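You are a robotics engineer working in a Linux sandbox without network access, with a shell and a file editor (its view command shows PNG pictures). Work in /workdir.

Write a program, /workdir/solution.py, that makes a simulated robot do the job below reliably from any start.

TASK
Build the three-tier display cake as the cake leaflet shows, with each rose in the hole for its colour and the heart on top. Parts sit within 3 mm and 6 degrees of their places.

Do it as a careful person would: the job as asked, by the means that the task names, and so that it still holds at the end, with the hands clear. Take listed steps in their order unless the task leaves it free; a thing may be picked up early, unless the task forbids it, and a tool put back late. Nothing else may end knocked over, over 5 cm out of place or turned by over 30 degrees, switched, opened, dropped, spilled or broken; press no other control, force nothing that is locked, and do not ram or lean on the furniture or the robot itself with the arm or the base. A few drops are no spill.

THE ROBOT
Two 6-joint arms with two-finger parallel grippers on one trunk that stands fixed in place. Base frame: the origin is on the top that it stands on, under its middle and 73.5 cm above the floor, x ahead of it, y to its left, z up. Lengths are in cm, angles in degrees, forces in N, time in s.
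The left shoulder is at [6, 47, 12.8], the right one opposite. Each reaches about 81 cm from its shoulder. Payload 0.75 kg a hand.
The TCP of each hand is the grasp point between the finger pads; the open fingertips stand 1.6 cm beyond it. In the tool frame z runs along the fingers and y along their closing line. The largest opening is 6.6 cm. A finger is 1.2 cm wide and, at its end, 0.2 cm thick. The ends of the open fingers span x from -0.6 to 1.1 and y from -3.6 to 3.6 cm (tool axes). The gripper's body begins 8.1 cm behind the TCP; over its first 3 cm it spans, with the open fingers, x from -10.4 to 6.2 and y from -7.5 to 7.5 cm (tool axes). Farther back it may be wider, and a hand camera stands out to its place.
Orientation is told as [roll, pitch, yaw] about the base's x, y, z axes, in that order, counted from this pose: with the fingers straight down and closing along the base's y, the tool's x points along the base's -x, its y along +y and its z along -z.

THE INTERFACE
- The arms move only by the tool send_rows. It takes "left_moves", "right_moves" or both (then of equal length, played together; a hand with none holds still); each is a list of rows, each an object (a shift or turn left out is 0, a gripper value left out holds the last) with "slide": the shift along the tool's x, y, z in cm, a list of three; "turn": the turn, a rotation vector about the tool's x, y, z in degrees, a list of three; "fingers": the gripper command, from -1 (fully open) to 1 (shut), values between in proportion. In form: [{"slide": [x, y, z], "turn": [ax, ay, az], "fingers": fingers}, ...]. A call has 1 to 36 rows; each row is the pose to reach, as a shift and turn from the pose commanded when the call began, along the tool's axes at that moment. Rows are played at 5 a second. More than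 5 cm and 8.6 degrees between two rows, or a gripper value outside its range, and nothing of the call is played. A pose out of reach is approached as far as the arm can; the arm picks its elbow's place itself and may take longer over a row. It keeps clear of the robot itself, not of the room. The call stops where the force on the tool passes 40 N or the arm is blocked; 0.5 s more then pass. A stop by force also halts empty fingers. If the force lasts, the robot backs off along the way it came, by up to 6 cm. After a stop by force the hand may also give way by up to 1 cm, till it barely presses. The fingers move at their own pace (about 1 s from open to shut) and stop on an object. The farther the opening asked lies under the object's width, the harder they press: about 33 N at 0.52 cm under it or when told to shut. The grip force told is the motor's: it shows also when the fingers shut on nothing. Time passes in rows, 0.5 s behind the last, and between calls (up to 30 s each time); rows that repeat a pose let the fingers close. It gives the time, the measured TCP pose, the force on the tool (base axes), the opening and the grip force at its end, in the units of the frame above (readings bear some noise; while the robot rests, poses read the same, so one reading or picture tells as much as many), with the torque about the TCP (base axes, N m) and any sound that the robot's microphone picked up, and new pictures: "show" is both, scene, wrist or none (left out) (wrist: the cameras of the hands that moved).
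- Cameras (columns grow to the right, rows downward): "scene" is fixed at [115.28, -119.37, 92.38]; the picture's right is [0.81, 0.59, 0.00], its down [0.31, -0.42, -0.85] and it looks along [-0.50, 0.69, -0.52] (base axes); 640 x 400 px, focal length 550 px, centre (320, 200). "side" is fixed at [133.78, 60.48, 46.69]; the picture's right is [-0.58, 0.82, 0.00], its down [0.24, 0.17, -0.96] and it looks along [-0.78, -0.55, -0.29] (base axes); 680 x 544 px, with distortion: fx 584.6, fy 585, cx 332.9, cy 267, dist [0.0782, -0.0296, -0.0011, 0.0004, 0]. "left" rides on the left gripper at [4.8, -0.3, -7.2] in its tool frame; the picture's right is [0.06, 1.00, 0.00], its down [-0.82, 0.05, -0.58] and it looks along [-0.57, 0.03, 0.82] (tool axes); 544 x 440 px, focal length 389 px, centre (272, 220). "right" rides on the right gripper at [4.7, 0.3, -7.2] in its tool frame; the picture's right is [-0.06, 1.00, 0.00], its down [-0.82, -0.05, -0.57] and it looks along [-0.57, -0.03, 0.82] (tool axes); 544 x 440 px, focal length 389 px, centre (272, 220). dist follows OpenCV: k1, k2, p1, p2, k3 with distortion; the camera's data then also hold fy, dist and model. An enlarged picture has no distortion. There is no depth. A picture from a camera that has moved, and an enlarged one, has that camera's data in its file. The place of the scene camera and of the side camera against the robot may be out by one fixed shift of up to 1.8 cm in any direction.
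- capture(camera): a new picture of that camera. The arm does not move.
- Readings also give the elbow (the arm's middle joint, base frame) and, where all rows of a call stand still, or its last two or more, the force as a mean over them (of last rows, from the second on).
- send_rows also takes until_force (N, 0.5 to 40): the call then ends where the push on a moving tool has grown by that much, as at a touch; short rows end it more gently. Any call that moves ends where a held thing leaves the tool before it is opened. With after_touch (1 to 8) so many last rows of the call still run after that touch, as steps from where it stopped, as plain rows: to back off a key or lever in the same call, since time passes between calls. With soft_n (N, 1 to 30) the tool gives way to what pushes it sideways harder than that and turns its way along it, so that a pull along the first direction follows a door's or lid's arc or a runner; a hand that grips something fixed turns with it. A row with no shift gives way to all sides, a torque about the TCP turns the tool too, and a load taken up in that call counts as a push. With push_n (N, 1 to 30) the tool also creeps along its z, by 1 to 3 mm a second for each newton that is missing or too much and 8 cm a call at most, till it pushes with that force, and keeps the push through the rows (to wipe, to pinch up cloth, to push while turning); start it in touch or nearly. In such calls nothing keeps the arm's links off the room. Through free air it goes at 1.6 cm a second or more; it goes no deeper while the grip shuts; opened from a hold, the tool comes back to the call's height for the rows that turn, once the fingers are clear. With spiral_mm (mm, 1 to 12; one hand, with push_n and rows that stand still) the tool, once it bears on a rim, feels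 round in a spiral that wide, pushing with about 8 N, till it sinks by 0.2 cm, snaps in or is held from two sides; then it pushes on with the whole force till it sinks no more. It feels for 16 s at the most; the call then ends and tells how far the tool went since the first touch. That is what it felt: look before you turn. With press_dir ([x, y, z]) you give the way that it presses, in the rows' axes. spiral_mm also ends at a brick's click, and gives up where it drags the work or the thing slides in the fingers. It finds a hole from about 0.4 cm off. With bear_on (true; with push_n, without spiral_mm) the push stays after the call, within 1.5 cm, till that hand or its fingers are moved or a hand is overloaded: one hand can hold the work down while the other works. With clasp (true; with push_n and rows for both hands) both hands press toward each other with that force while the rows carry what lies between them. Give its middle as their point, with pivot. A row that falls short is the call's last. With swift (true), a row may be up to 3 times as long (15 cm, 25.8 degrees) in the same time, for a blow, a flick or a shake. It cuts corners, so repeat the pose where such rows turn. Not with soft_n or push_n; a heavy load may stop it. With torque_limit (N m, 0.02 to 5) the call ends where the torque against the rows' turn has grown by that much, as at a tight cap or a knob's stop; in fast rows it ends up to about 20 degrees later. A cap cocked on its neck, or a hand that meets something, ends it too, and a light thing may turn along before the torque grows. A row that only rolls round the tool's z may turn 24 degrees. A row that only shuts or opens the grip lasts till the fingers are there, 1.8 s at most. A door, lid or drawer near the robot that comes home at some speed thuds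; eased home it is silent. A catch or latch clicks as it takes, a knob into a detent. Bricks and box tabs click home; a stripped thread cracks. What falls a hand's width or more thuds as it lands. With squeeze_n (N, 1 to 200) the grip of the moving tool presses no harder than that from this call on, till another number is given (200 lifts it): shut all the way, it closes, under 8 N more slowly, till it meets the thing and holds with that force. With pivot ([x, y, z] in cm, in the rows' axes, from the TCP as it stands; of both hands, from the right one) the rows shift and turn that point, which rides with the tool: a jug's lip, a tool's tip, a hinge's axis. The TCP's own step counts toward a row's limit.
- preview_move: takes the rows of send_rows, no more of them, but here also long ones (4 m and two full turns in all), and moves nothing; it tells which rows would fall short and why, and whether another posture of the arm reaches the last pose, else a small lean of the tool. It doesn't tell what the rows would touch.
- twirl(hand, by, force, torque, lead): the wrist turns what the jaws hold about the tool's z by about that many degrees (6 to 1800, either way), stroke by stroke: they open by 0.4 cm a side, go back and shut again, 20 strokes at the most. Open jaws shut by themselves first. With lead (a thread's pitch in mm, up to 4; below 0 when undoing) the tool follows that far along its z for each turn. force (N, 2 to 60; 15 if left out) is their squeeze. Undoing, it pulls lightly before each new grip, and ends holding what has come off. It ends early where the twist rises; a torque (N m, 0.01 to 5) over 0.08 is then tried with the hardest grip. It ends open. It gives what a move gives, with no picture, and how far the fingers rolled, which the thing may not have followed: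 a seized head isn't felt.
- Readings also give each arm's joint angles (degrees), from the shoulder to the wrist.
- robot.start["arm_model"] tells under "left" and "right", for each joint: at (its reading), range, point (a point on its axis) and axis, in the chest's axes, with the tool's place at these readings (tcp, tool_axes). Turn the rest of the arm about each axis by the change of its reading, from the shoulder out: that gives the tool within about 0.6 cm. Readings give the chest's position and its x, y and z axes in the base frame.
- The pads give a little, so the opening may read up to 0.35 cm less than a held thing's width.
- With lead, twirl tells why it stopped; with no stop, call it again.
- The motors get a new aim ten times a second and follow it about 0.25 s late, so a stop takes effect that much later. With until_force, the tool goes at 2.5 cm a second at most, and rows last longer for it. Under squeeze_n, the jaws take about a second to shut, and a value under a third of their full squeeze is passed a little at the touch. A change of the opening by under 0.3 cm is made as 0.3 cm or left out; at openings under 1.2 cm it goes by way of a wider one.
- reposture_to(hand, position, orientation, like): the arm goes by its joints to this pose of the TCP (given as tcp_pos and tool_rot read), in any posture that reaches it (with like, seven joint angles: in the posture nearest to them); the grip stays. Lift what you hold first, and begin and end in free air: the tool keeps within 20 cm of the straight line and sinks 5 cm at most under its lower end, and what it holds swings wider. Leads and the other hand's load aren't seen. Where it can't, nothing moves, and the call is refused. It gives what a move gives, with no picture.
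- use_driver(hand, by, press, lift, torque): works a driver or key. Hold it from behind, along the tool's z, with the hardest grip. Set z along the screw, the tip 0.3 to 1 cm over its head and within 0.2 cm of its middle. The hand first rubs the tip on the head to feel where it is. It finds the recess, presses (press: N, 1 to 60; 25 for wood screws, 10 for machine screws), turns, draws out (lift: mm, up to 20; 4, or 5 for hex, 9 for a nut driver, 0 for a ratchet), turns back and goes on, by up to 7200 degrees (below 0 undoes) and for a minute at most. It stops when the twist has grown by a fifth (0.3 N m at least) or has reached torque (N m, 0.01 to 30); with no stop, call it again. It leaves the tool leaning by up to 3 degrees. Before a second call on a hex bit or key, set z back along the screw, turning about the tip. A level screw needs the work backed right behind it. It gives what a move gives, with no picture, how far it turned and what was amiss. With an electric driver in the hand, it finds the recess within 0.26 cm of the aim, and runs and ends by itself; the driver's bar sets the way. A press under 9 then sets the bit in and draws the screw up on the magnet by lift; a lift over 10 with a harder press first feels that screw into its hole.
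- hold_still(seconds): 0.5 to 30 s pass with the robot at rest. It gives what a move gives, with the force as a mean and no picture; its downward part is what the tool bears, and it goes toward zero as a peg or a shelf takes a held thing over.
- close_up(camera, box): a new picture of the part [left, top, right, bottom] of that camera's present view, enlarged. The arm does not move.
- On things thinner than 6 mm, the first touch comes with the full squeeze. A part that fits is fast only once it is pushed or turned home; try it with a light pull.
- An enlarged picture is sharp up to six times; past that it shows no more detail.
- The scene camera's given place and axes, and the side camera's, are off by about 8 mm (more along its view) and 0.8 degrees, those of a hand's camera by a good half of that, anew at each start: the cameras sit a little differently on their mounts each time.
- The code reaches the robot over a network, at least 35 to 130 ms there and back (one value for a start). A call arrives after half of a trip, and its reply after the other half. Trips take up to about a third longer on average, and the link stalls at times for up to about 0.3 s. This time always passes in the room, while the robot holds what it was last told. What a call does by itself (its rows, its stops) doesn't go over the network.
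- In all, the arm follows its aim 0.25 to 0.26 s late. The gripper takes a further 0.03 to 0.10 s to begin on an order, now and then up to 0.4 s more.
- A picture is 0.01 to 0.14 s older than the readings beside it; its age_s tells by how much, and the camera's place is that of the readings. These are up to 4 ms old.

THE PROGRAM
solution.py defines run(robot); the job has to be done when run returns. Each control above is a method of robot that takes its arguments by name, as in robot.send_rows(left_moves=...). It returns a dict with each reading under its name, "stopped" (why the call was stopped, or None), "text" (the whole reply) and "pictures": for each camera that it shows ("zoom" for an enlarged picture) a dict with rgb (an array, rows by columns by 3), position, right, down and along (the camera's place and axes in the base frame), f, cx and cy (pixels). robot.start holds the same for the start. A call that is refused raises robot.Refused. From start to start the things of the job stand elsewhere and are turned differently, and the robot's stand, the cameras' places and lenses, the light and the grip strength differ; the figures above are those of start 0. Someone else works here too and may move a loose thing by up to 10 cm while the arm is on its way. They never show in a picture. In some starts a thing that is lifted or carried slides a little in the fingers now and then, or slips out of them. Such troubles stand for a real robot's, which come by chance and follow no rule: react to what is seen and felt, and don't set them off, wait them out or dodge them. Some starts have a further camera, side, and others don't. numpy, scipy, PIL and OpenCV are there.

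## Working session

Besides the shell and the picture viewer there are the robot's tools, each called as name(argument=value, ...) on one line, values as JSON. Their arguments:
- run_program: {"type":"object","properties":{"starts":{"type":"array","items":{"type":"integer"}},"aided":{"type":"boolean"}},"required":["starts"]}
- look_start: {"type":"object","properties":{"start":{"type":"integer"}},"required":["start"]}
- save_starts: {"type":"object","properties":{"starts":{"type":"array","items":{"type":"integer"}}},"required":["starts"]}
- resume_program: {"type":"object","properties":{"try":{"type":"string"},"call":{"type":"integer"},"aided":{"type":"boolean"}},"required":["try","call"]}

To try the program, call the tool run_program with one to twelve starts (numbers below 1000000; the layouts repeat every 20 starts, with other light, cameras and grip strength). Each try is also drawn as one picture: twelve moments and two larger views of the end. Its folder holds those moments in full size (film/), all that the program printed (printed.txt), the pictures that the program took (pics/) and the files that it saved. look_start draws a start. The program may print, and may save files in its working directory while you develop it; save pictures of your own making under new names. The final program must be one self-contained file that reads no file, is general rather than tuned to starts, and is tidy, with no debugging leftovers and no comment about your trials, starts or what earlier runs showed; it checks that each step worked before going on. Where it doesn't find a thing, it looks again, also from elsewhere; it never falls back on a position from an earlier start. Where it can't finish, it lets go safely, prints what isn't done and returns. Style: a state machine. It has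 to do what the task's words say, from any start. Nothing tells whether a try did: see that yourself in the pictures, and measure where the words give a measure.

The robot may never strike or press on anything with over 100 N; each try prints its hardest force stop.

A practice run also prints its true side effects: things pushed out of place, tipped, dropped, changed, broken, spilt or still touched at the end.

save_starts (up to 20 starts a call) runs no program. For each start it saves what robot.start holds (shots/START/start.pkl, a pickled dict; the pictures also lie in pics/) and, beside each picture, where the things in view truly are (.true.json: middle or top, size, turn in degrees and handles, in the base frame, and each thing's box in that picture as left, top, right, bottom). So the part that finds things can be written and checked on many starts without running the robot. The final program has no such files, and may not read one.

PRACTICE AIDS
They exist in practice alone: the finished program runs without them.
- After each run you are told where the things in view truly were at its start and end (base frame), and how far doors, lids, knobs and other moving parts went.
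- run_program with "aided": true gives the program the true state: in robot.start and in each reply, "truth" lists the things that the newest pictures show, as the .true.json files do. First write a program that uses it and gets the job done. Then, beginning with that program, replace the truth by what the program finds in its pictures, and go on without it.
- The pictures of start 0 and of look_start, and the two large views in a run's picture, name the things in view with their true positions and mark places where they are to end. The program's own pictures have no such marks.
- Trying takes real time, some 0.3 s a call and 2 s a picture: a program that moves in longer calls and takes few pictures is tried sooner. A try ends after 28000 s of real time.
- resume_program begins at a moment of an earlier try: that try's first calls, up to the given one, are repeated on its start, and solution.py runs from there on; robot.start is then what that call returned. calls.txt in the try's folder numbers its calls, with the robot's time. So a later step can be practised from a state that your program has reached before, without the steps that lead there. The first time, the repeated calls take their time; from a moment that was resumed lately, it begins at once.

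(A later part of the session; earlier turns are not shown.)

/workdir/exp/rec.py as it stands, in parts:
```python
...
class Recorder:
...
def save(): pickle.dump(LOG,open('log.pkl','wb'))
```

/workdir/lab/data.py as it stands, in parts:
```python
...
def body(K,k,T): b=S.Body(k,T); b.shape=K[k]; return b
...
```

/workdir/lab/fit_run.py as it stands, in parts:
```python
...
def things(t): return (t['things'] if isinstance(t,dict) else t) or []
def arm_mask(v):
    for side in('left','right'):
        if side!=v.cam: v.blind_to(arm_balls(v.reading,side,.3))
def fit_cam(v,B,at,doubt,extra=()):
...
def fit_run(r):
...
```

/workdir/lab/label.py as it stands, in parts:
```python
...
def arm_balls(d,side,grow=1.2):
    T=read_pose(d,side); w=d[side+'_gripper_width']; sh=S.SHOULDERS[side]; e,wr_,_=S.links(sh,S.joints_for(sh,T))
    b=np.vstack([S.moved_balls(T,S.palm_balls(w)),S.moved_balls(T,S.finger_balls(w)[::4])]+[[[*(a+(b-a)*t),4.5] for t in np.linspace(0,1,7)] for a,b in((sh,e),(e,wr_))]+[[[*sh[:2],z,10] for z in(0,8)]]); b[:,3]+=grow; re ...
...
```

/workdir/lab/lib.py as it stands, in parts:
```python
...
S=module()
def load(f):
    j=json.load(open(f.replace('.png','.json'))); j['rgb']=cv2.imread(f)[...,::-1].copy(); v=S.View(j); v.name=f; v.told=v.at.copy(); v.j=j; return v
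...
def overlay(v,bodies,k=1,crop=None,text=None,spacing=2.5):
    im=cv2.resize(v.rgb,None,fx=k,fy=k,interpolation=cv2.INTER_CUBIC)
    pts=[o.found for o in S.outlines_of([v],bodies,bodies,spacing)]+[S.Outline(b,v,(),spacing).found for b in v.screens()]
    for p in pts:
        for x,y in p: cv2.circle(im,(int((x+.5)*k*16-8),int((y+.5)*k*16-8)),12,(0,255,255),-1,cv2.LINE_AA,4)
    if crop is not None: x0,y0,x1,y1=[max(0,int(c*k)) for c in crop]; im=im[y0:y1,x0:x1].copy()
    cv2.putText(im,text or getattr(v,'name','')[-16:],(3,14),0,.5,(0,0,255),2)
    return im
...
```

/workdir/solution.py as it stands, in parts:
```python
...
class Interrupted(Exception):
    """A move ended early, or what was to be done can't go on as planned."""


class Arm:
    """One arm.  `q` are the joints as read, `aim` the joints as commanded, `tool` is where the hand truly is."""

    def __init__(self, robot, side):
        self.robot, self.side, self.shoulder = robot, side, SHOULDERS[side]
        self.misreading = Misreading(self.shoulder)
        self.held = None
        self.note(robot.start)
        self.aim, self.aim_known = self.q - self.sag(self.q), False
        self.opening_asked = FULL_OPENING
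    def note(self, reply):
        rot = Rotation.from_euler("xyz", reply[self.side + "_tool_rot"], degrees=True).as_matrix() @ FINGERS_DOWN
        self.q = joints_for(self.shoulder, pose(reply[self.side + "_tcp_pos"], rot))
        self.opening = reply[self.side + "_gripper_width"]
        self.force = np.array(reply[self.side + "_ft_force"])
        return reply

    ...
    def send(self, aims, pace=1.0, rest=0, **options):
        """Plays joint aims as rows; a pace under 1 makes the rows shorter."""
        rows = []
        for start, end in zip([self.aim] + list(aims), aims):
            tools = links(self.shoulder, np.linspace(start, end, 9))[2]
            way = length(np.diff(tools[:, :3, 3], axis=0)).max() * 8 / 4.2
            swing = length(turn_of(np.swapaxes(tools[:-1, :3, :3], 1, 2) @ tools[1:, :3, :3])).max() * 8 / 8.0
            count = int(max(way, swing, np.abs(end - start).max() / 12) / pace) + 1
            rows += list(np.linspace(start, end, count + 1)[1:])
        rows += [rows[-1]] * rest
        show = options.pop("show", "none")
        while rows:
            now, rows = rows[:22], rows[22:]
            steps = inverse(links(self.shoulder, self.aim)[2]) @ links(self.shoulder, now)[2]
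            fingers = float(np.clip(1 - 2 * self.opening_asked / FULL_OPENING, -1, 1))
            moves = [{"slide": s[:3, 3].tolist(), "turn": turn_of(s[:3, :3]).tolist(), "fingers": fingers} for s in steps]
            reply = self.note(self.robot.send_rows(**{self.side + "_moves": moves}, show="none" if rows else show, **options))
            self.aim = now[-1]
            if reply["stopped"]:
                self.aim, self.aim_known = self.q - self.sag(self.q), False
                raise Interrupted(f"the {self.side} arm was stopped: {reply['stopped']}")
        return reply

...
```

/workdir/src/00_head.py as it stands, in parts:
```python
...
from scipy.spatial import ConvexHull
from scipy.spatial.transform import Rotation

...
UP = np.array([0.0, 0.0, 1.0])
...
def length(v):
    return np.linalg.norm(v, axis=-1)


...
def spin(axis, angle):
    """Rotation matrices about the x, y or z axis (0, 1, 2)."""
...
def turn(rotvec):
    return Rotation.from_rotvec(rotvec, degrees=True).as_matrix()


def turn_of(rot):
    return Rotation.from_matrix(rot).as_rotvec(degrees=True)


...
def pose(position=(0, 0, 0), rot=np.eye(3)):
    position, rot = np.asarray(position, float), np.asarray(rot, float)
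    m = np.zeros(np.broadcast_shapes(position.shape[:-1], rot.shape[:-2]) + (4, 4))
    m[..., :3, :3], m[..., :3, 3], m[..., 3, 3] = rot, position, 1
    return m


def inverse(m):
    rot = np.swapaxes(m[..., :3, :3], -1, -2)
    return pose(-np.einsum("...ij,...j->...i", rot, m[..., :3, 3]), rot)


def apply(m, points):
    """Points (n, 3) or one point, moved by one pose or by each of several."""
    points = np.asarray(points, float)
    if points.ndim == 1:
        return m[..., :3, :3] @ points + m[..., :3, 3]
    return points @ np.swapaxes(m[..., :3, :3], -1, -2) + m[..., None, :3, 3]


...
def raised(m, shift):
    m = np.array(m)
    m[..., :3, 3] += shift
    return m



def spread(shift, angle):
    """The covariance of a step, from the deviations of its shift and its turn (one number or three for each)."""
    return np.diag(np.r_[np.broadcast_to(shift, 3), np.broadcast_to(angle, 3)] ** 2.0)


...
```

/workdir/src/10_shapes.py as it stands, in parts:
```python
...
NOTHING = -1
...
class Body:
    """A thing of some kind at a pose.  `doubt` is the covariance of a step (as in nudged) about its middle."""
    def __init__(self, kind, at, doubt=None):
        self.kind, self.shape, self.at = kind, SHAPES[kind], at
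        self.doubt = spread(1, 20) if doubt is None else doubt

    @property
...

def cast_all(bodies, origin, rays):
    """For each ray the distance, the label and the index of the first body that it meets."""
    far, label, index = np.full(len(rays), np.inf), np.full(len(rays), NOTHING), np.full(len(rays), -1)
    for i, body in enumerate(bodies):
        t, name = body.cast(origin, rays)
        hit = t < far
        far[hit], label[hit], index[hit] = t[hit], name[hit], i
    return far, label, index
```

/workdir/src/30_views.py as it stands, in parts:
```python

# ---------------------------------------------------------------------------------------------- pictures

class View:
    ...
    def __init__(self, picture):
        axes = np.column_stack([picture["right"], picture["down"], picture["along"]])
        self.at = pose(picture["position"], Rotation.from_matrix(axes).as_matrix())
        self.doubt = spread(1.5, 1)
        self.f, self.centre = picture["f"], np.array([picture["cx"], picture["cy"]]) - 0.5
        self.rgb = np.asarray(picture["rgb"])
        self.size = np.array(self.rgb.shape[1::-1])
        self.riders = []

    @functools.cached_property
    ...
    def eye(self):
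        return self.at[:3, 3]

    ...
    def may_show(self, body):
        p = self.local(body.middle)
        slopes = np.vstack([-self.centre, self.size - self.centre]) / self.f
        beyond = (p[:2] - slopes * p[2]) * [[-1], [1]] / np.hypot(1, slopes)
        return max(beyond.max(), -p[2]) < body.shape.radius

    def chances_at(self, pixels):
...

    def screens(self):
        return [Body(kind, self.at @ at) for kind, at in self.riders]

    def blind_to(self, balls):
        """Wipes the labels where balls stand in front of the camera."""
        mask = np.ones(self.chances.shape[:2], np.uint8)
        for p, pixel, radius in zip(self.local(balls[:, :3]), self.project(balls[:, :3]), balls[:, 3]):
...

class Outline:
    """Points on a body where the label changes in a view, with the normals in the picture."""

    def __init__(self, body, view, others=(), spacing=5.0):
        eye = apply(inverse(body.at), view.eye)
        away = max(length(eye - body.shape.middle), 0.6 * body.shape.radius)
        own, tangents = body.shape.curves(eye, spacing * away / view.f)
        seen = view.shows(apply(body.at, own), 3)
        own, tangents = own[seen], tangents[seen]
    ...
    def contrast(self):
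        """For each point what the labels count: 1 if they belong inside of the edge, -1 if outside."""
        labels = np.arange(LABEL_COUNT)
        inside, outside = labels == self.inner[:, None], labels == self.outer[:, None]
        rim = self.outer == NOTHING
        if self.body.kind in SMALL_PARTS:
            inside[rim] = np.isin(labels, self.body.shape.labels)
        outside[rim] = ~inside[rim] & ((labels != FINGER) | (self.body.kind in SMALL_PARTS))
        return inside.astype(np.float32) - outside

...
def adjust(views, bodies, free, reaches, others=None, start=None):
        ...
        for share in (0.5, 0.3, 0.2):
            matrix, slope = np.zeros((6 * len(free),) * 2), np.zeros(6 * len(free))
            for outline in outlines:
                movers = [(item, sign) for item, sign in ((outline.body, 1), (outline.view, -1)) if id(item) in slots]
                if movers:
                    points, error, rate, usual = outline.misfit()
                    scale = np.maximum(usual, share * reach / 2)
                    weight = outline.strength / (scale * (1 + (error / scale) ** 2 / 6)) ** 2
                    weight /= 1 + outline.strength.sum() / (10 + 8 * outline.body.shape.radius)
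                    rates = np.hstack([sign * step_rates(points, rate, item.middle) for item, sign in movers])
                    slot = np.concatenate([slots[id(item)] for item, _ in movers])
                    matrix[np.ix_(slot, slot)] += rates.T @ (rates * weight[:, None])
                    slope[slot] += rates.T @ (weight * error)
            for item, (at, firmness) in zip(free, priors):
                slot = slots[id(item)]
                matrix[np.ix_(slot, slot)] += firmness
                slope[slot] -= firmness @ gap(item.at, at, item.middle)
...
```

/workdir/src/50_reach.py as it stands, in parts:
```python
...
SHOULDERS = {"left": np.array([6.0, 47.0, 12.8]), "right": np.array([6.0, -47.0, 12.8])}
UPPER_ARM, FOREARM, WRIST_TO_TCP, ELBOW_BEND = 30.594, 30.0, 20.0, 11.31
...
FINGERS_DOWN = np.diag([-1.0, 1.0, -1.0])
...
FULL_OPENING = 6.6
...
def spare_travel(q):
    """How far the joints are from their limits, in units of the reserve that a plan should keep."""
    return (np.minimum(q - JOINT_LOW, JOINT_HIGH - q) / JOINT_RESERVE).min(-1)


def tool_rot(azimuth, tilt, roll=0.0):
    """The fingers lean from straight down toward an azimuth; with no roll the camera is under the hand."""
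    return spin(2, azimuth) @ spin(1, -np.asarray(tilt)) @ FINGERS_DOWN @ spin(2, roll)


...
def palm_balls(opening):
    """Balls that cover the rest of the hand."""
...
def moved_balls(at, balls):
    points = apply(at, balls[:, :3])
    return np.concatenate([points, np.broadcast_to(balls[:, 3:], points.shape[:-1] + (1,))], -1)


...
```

```bash
cd /workdir && rm src/55_misreading.py && cat > src/55_calibration.py <<'EOF'

# ---------------------------------------------------------------------------------------------- calibration

class Calibration:
    """What an arm's readings miss, learnt from where its camera is seen to be.

    The values are the joints' offsets, a step of the arm's base and a step of the tool.
    """

    USUAL = np.r_[np.zeros(12), -0.155, np.zeros(5)]
    DEVIATION = np.array([0.9, 0.3, 0.4, 2.6, 1.4, 2.5, 1.6, 1.6, 0.15, 0.25, 0.3, 0.01, 0.04, 0.04, 0.05, 0.12, 0.08, 0.01])
    UNEXPLAINED = spread(0.03, 0.07)

    def __init__(self, shoulder, mount):
        self.shoulder, self.mount = shoulder, mount
        self.sightings = {}
        self.take(self.USUAL)
        self.doubt = np.diag(self.DEVIATION ** 2)

    def take(self, values):
        self.values = values
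        self.base, self.tip = pose(self.shoulder + values[6:9], turn(values[9:12])), pose(values[12:15], turn(values[15:]))

    def links(self, q):
        elbow, wrist, tool = links(np.zeros(3), q + self.values[:6])
        return apply(self.base, elbow), apply(self.base, wrist), self.base @ tool @ self.tip

    def joints_for(self, tool):
        return joints_for(np.zeros(3), inverse(self.base) @ tool @ inverse(self.tip)) - self.values[:6]

    def cameras(self, q):
        """The camera's poses at sets of joints, and how they change with the values."""
        values, poses = self.values, []
        for step in np.vstack([1e-3 * np.eye(len(values)), np.zeros(len(values))]):
            self.take(values + step)
            poses.append(self.links(q)[2] @ self.mount)
        return poses[-1], np.stack([steps_between(poses[-1], other) * 1e3 for other in poses[:-1]], -1)

    def camera(self, q):
        """The camera's pose and its doubt."""
        (at,), (rates,) = self.cameras(q[None])
        return at, rates @ self.doubt @ rates.T + 2 * self.UNEXPLAINED

    def learn(self, key, q, at, firmness):
        """Takes in a pose of the camera, with the inverse of its covariance."""
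        self.sightings[key] = q, at, firmness @ np.linalg.inv(np.eye(6) + self.UNEXPLAINED @ firmness)
        q, seen, firmness = map(np.array, zip(*self.sightings.values()))
        weight, prior = np.ones(len(q)), np.diag(self.DEVIATION ** -2)
        for repeat in range(4):
            expected, rates = self.cameras(q)
            error = steps_between(expected, seen)
            if repeat:
                weight = 1 / (1 + np.einsum("ni,nij,nj->n", error, firmness, error) / 15)
            pull = np.swapaxes(rates, 1, 2) @ (firmness * weight[:, None, None])
            self.doubt = np.linalg.inv(prior + (pull @ rates).sum(0))
            self.take(self.values + self.doubt @ (np.einsum("nij,nj->i", pull, error) + prior @ (self.USUAL - self.values)))
EOF
cat >> src/00_head.py <<'EOF'


def steps_between(a, b):
    """The steps from each of some poses to each of others, about their own origins."""
    return np.hstack([b[:, :3, 3] - a[:, :3, 3], turn_of(b[:, :3, :3] @ np.swapaxes(a[:, :3, :3], 1, 2))])
EOF
python3 - <<'EOF'
s=open('src/10_shapes.py').read()
s=s.replace('''        self.doubt = spread(1, 20) if doubt is None else doubt
''','''        self.radius, self.labels = self.shape.radius, self.shape.labels
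        self.doubt = spread(1, 20) if doubt is None else doubt
''')
s=s.replace('''def cast_all(''','''class Cloud:
    """Balls (x, y, z, radius) that cover an arm.  Like a body, it can hide things and be in the way."""

    labels = [FINGER]

    def __init__(self, balls):
        self.centres, self.radii = balls[:, :3], balls[:, 3]
        self.middle = (self.centres.min(0) + self.centres.max(0)) / 2
        self.radius = (length(self.centres - self.middle) + self.radii).max()

    def cast(self, origin, rays):
        far = np.full(len(rays), np.inf)
        for centre, radius in zip(self.centres - origin, self.radii):
            along = rays @ centre
            inside = radius ** 2 - centre @ centre + along ** 2
            hit = (inside > 0) & (along > radius)
            far[hit] = np.minimum(far[hit], along[hit] - np.sqrt(inside[hit]))
        return far, np.where(np.isfinite(far), FINGER, NOTHING)

    def distance(self, points, within=np.inf):
        flat = points.reshape(-1, 3)
        return (cdist(flat, self.centres) - self.radii).min(1).reshape(points.shape[:-1])


def cast_all(''')
open('src/10_shapes.py','w').write(s)
s=open('src/00_head.py').read().replace('from scipy.spatial.transform','from scipy.spatial.distance import cdist\nfrom scipy.spatial.transform'); open('src/00_head.py','w').write(s)
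s=open('src/30_views.py').read()
s=s.replace("< body.shape.radius\n","< body.radius\n").replace("        self.riders = []\n","        self.riders, self.obstacles = [], []\n")
a=s.index("    def screens(self):"); b=s.index("class Outline")
s=s[:a]+'''    def screens(self):
        """The parts of the robot that may hide things."""
        return [Body(kind, self.at @ at) for kind, at in self.riders] + self.obstacles


'''+s[b:]
s=s.replace("outline.body.shape.radius","outline.body.radius")
open('src/30_views.py','w').write(s)
s=open('src/40_search.py').read().replace("body.shape.labels","body.labels"); open('src/40_search.py','w').write(s)
s=open('src/50_reach.py').read().replace("body.shape.radius","body.radius"); open('src/50_reach.py','w').write(s)
s=open('lab/fit_run.py').read().replace("if side!=v.cam: v.blind_to(arm_balls(v.reading,side,.3))","if side!=v.cam: v.obstacles.append(S.Cloud(arm_balls(v.reading,side,.3)))"); open('lab/fit_run.py','w').write(s)
s=open('lab/lib.py').read().replace("for b in v.screens()]","for b in v.screens() if isinstance(b,S.Body)]"); open('lab/lib.py','w').write(s)
EOF
cat > src/60_arm.py <<'EOF'

# ---------------------------------------------------------------------------------------------- the arms

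FRICTION_LAG = np.array([0.30, 0.62, 0.40, 0.15, 0.17, 0.30])  # how far each joint trails its aim when it moves
LEAST_STEP = np.array([0.3, 0.4, 0.35, 0.3, 0.3, 0.4])  # a joint that breaks loose jumps about so far
LANDING_SPREAD = np.array([0.12, 0.17, 0.15, 0.12, 0.12, 0.15])
JOINT_SETS = np.array(list(itertools.product((False, True), repeat=6)))[1:]


class Interrupted(Exception):
    """A move ended early, or what was to be done can't go on as planned."""


def camera_pose(picture):
    axes = np.column_stack([picture["right"], picture["down"], picture["along"]])
    return pose(picture["position"], Rotation.from_matrix(axes).as_matrix())


class Arm:
    """One arm.  `q` are the joints as read, `aim` the joints as commanded, `tool` is where the hand truly is."""

    def __init__(self, robot, side):
        self.robot, self.side, self.shoulder = robot, side, SHOULDERS[side]
        self.note(robot.start)
        mount = inverse(links(self.shoulder, self.q)[2]) @ camera_pose(robot.start["pictures"][side])
        self.calibration = Calibration(self.shoulder, mount)
        self.joints_for = self.calibration.joints_for
        self.held, self.extra_sag = None, np.zeros(6)
        self.aim, self.aim_known = self.q - self.sag(self.q), False
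        self.opening_asked = FULL_OPENING

    def note(self, reply):
        rot = Rotation.from_euler("xyz", reply[self.side + "_tool_rot"], degrees=True).as_matrix() @ FINGERS_DOWN
        self.q = joints_for(self.shoulder, pose(reply[self.side + "_tcp_pos"], rot))
        self.opening = reply[self.side + "_gripper_width"]
        return reply

    @property
    def tool(self):
        return self.tool_at(self.q)

    def tool_at(self, q):
        return self.calibration.links(q)[2]

    def balls(self, q, opening):
        """Balls that cover the hand (without its fingers) and the forearm at sets of joints."""
        elbow, wrist, tool = self.calibration.links(q)
        along = wrist[..., None, :] + (elbow - wrist)[..., None, :] * np.linspace(0.15, 1, 7)[:, None]
        forearm = np.concatenate([along, np.full(along.shape[:-1] + (1,), 3.8)], -1)
        return np.concatenate([moved_balls(tool, palm_balls(opening)), forearm], -2)

    def fingers(self):
        """The kinds of the two fingers and their poses in the tool's axes."""
        return [(kind, pose([0, side * self.opening / 2, 0])) for kind, side in (("finger+", 1), ("finger-", -1))]

    def bodies(self):
        """The arm as it stands now."""
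        upper_arm = np.linspace([*self.shoulder, 5], [*self.calibration.links(self.q)[0], 5], 6)
        return [Cloud(np.vstack([self.balls(self.q, self.opening), upper_arm]))] + [
            Body(kind, self.tool @ at) for kind, at in self.fingers()]

    def sag(self, q):
        """How far the joints give under the weight of the arm and its load."""
        upper, fore = np.sin(np.radians([q[1] + ELBOW_BEND, q[1] + q[2]]))
        out, sideways, _ = spin(2, -q[0]) @ links(self.shoulder, q)[2][:3, 2]
        return np.array([0, 0.6 + upper - 0.2 * out, 0.55 + 0.3 * out, -0.55 * sideways * fore, 0.05, 0]) + self.extra_sag

    def take_known_aim(self, q):
        """Goes to a posture by the joints, which also tells what pose later rows are counted from."""
        tool = links(self.shoulder, q)[2]
        orientation = Rotation.from_matrix(tool[:3, :3] @ FINGERS_DOWN).as_euler("xyz", degrees=True)
        sign = -1 if self.side == "left" else 1
        like = np.insert(q * [sign, 1, 1, sign, 1, sign], 2, 0)
        self.note(self.robot.reposture_to(hand=self.side, position=tool[:3, 3].tolist(), orientation=orientation.tolist(),
                                          like=like.tolist()))
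        self.aim, self.aim_known, self.extra_sag = q, True, np.zeros(6)

    def send(self, aims, pace=1.0, rest=1, **options):
        """Plays joint aims as rows; a pace under 1 makes the rows shorter."""
        rows = []
        for start, end in zip([self.aim] + list(aims), aims):
            tools = links(self.shoulder, np.linspace(start, end, 9))[2]
            way = length(np.diff(tools[:, :3, 3], axis=0)).max() * 8 / 4.2
            swing = length(steps_between(tools[:-1], tools[1:])[:, 3:]).max() * 8 / 8.0
            count = int(max(way, swing, np.abs(end - start).max() / 12) / pace) + 1
            rows += list(np.linspace(start, end, count + 1)[1:])
        rows += [rows[-1]] * rest
        while rows:
            now, rows = rows[:22], rows[22:]
            steps = inverse(links(self.shoulder, self.aim)[2]) @ links(self.shoulder, now)[2]
            fingers = float(np.clip(1 - 2 * self.opening_asked / FULL_OPENING, -1, 1))
            moves = [{"slide": s[:3, 3].tolist(), "turn": turn_of(s[:3, :3]).tolist(), "fingers": fingers} for s in steps]
            reply = self.note(self.robot.send_rows(**{self.side + "_moves": moves}, **options))
            self.aim = now[-1]
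            if reply["stopped"]:
                self.aim, self.aim_known = self.q - self.sag(self.q), False
                raise Interrupted(f"the {self.side} arm was stopped: {reply['stopped']}")

    def follow(self, path, pace=1.0, in_touch=False):
        """Moves through joint angles, aiming ahead for weight and friction, and learns from where it lands."""
        aims = []
        for start, end in zip([self.q] + list(path), path):
            moving = np.clip((end - start) / 0.15, -1, 1)
            aims += [q - self.sag(q) + FRICTION_LAG * moving for q in (start, end)]
        self.send(aims, pace)
        if not in_touch:
            self.extra_sag += 0.5 * np.abs(moving) * np.clip(self.q - end, -3, 3)

    def fine_step(self, goal, point, tolerance):
        """Joints that bring a point of the tool nearest to its goal when as few joints as needed break loose.

        The tolerance is a covariance of the step.  It also returns the present error in units of the tolerance.
        """
        tools = self.tool_at(self.q + np.vstack([np.zeros(6), 0.01 * np.eye(6)])) @ pose(point)
        whiten = np.linalg.inv(np.linalg.cholesky(tolerance))
        rates = whiten @ steps_between(tools[[0] * 6], tools[1:]).T / 0.01
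        error = whiten @ steps_between(tools[:1], (goal @ pose(point))[None])[0]
        options = []
        for chosen in JOINT_SETS:
            step = np.linalg.solve((rates * chosen).T @ (rates * chosen) + 0.01 * np.eye(6), (rates * chosen).T @ error)
            step = np.sign(step) * np.maximum(np.abs(step), LEAST_STEP) * chosen
            options.append((((error - rates @ step) ** 2).sum() + ((rates * chosen * LANDING_SPREAD) ** 2).sum(), step))
        return self.q + min(options, key=lambda option: option[0])[1], length(error)

    def settle(self, goal, point, tolerance, tries=10):
        """Corrects the tool's pose till it is within the tolerance; returns the error left, in units of it."""
        for attempt in range(tries + 1):
            q, error = self.fine_step(goal, point, tolerance)
            if error < 1 + 0.1 * attempt or attempt == tries:
                return error
            self.follow([q], 0.3)

    def set_fingers(self, opening, **options):
        self.opening_asked = min(opening, FULL_OPENING)
        self.send([self.aim], rest=6, **options)
EOF
cat > exp/s1.py <<'EOF'

def main(robot):
    rng=np.random.default_rng(int(abs(robot.start['pictures']['scene']['position'][0])*1000)); R=[]
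    for s,m in(('right',-1),('left',1)):
        a=Arm(robot,s); a.take_known_aim(joints_for(a.shoulder,pose([42,38*m,28],tool_rot(-15*m,20))))
        old=a.follow
        def follow(path,*x,**k):
            q0=a.q.copy(); old(path,*x,**k); R.append((s,q0,path[-1],a.q.copy(),a.aim.copy(),a.extra_sag.copy()))
        a.follow=follow; out=[]
        for n in range(14):
            while True:
                g=pose([rng.uniform(42,58),m*rng.uniform(2,25),rng.uniform(17,22)],tool_rot(rng.uniform(-20,20)-m*35,rng.uniform(35,65)))
                if spare_travel(a.joints_for(g))>1: break
            P=np.array([3,0,3.]); tip=lambda G:apply(a.tool,P)-apply(G,P)
            a.follow([a.joints_for(raised(g,2.5*UP))]); e0=tip(raised(g,2.5*UP)); k=len(R)
            a.settle(g,P,spread([.06,.06,.15],[1.5,1.5,3])); e1=tip(g); k=len(R)-k
            g2=raised(g,-UP); a.follow([a.fine_step(g2,P,spread([.06,.06,.15],[1.5,1.5,3]))[0]],.2,True); e2=tip(g2)
            out.append([*e0,k,*e1,*e2])
        out=np.array(out); np.set_printoptions(precision=2,suppress=True,linewidth=200); print(s,'rms',np.sqrt((out**2).mean(0)),'max',np.abs(out).max(0))
        a.follow([a.joints_for(pose([35,55*m,30],tool_rot(0,10)))])
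    pickle.dump(R,open('R.pkl','wb'))
def run(robot):
    try: main(Recorder(robot))
    except Exception: traceback.print_exc()
    save()
EOF
cat src/[0-6]*.py exp/rec.py exp/s1.py > solution.py; cat net/v1.log
```

```text
1136 pictures
20 loss 0.4996 t 8
250 loss 0.7288 t 63
500 loss 0.7211 t 126
750 loss 0.7231 t 187
1000 loss 0.7267 t 240
1250 loss 0.7065 t 301
```

run_program(starts=[0,1])

```text
start 0: the program ran to its end; ended at 299 s after 204 calls; force stops 0; side effects: none; picture: runs/012_start0/film.png
truly, at the start (base frame, cm): bottom tier middle [47.0, -0.9, 4.1], turned 69.0 degrees; pillar middle [46.7, -30.8, 3.6], turned -113.0 degrees; pillar middle [57.9, -20.6, 3.0], turned -26.0 degrees; pillar middle [45.2, -41.9, 1.0], turned 5.0 degrees; pillar middle [46.4, -26.6, 3.3], turned -16.0 degrees; pillar middle [52.2, -23.6, 4.5], turned 88.0 degrees; red rose middle [62.5, -24.6, 3.0], turned -82.0 degrees; red rose middle [50.7, -36.1, 1.8], turned -91.0 degrees; middle tier middle [38.5, 22.5, 4.9], turned 90.0 degrees; red rose middle [56.1, 24.4, 3.0], turned -63.0 degrees; pink rose middle [51.8, -32.1, 2.3], turned -61.0 degrees; pink rose middle [30.2, -25.4, 1.8], turned 66.0 degrees; pillar middle [62.8, -16.6, 2.2], turned -129.0 degrees; pink rose middle [64.9, 11.4, 1.8], turned -11.0 degrees; yellow rose middle [46.3, -18.6, 3.0], turned -103.0 degrees; yellow rose middle [57.4, -27.9, 3.0], turned -76.0 degrees
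truly, at the end (base frame, cm): bottom tier middle [47.0, -0.9, 4.1], turned 69.0 degrees; pillar middle [46.7, -30.8, 3.6], turned -113.0 degrees; pillar middle [57.9, -20.6, 3.0], turned -26.0 degrees; pillar middle [45.2, -41.9, 1.0], turned 5.0 degrees; pillar middle [46.4, -26.6, 3.3], turned -16.0 degrees; pillar middle [52.2, -23.6, 4.5], turned 88.0 degrees; red rose middle [62.5, -24.6, 3.0], turned -82.0 degrees; red rose middle [50.7, -36.1, 1.8], turned -91.0 degrees; middle tier middle [38.5, 22.5, 4.9], turned 90.0 degrees; red rose middle [56.1, 24.4, 3.0], turned -63.0 degrees; pink rose middle [51.8, -32.1, 2.3], turned -61.0 degrees; pink rose middle [30.2, -25.4, 1.8], turned 66.0 degrees; pillar middle [62.8, -16.6, 2.2], turned -129.0 degrees; pink rose middle [64.9, 11.4, 1.8], turned -11.0 degrees; yellow rose middle [46.3, -18.6, 3.0], turned -103.0 degrees; yellow rose middle [57.4, -27.9, 3.0], turned -76.0 degrees
right rms [0.21 0.24 0.11 5.03 0.04 0.03 0.09 0.08 0.07 0.16] max [0.38 0.43 0.19 9.   0.08 0.07 0.15 0.15 0.14 0.33]
left rms [0.2  0.18 0.19 6.23 0.04 0.05 0.11 0.08 0.06 0.14] max [ 0.62  0.33  0.45 10.    0.08  0.11  0.22  0.14  0.13  0.31]

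start 1: the program ran to its end; ended at 241 s after 169 calls; force stops 0; side effects: none; picture: runs/012_start1/film.png
truly, at the start (base frame, cm): bottom tier middle [42.5, -2.5, 4.1], turned 90.0 degrees; pillar middle [52.9, -17.3, 4.5], turned 60.0 degrees; pillar middle [62.7, -16.3, 4.5], turned 25.0 degrees; pillar middle [28.5, -26.5, 1.4], turned 91.0 degrees; pillar middle [30.3, -31.1, 3.3], turned -85.0 degrees; pillar middle [41.2, -20.2, 4.5], turned 64.0 degrees; red rose middle [62.3, -50.4, 1.1], turned -16.0 degrees; red rose middle [55.9, -10.5, 3.0], turned -107.0 degrees; middle tier middle [38.5, 17.5, 4.9], turned 90.0 degrees; red rose middle [49.3, 11.6, 3.0], turned -99.0 degrees; pink rose middle [63.8, -21.3, 3.0], turned 47.0 degrees; pink rose middle [63.6, -7.0, 3.0], turned 115.0 degrees; pillar middle [60.5, -36.3, 4.5], turned 42.0 degrees; pink rose middle [57.4, 28.8, 3.0], turned -10.0 degrees; yellow rose middle [56.6, 5.1, 3.0], turned 12.0 degrees; yellow rose middle [64.5, -11.5, 1.8], turned -172.0 degrees
truly, at the end (base frame, cm): bottom tier middle [42.5, -2.5, 4.1], turned 90.0 degrees; pillar middle [52.9, -17.3, 4.5], turned 60.0 degrees; pillar middle [62.7, -16.3, 4.5], turned 25.0 degrees; pillar middle [28.5, -26.5, 1.4], turned 91.0 degrees; pillar middle [30.3, -31.1, 3.3], turned -85.0 degrees; pillar middle [41.2, -20.2, 4.5], turned 64.0 degrees; red rose middle [62.3, -50.4, 1.1], turned -16.0 degrees; red rose middle [55.9, -10.5, 3.0], turned -107.0 degrees; middle tier middle [38.5, 17.5, 4.9], turned 90.0 degrees; red rose middle [49.3, 11.6, 3.0], turned -99.0 degrees; pink rose middle [63.8, -21.3, 3.0], turned 47.0 degrees; pink rose middle [63.6, -7.0, 3.0], turned 115.0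 degrees; pillar middle [60.5, -36.3, 4.5], turned 42.0 degrees; pink rose middle [57.4, 28.8, 3.0], turned -10.0 degrees; yellow rose middle [56.6, 5.1, 3.0], turned 12.0 degrees; yellow rose middle [64.5, -11.5, 1.8], turned -172.0 degrees
right rms [0.14 0.18 0.18 4.13 0.04 0.04 0.08 0.07 0.07 0.15] max [0.39 0.41 0.34 7.   0.07 0.08 0.15 0.15 0.14 0.31]
left rms [0.19 0.19 0.14 4.39 0.03 0.04 0.1  0.06 0.05 0.12] max [0.35 0.32 0.31 9.   0.05 0.07 0.16 0.11 0.12 0.22]
```

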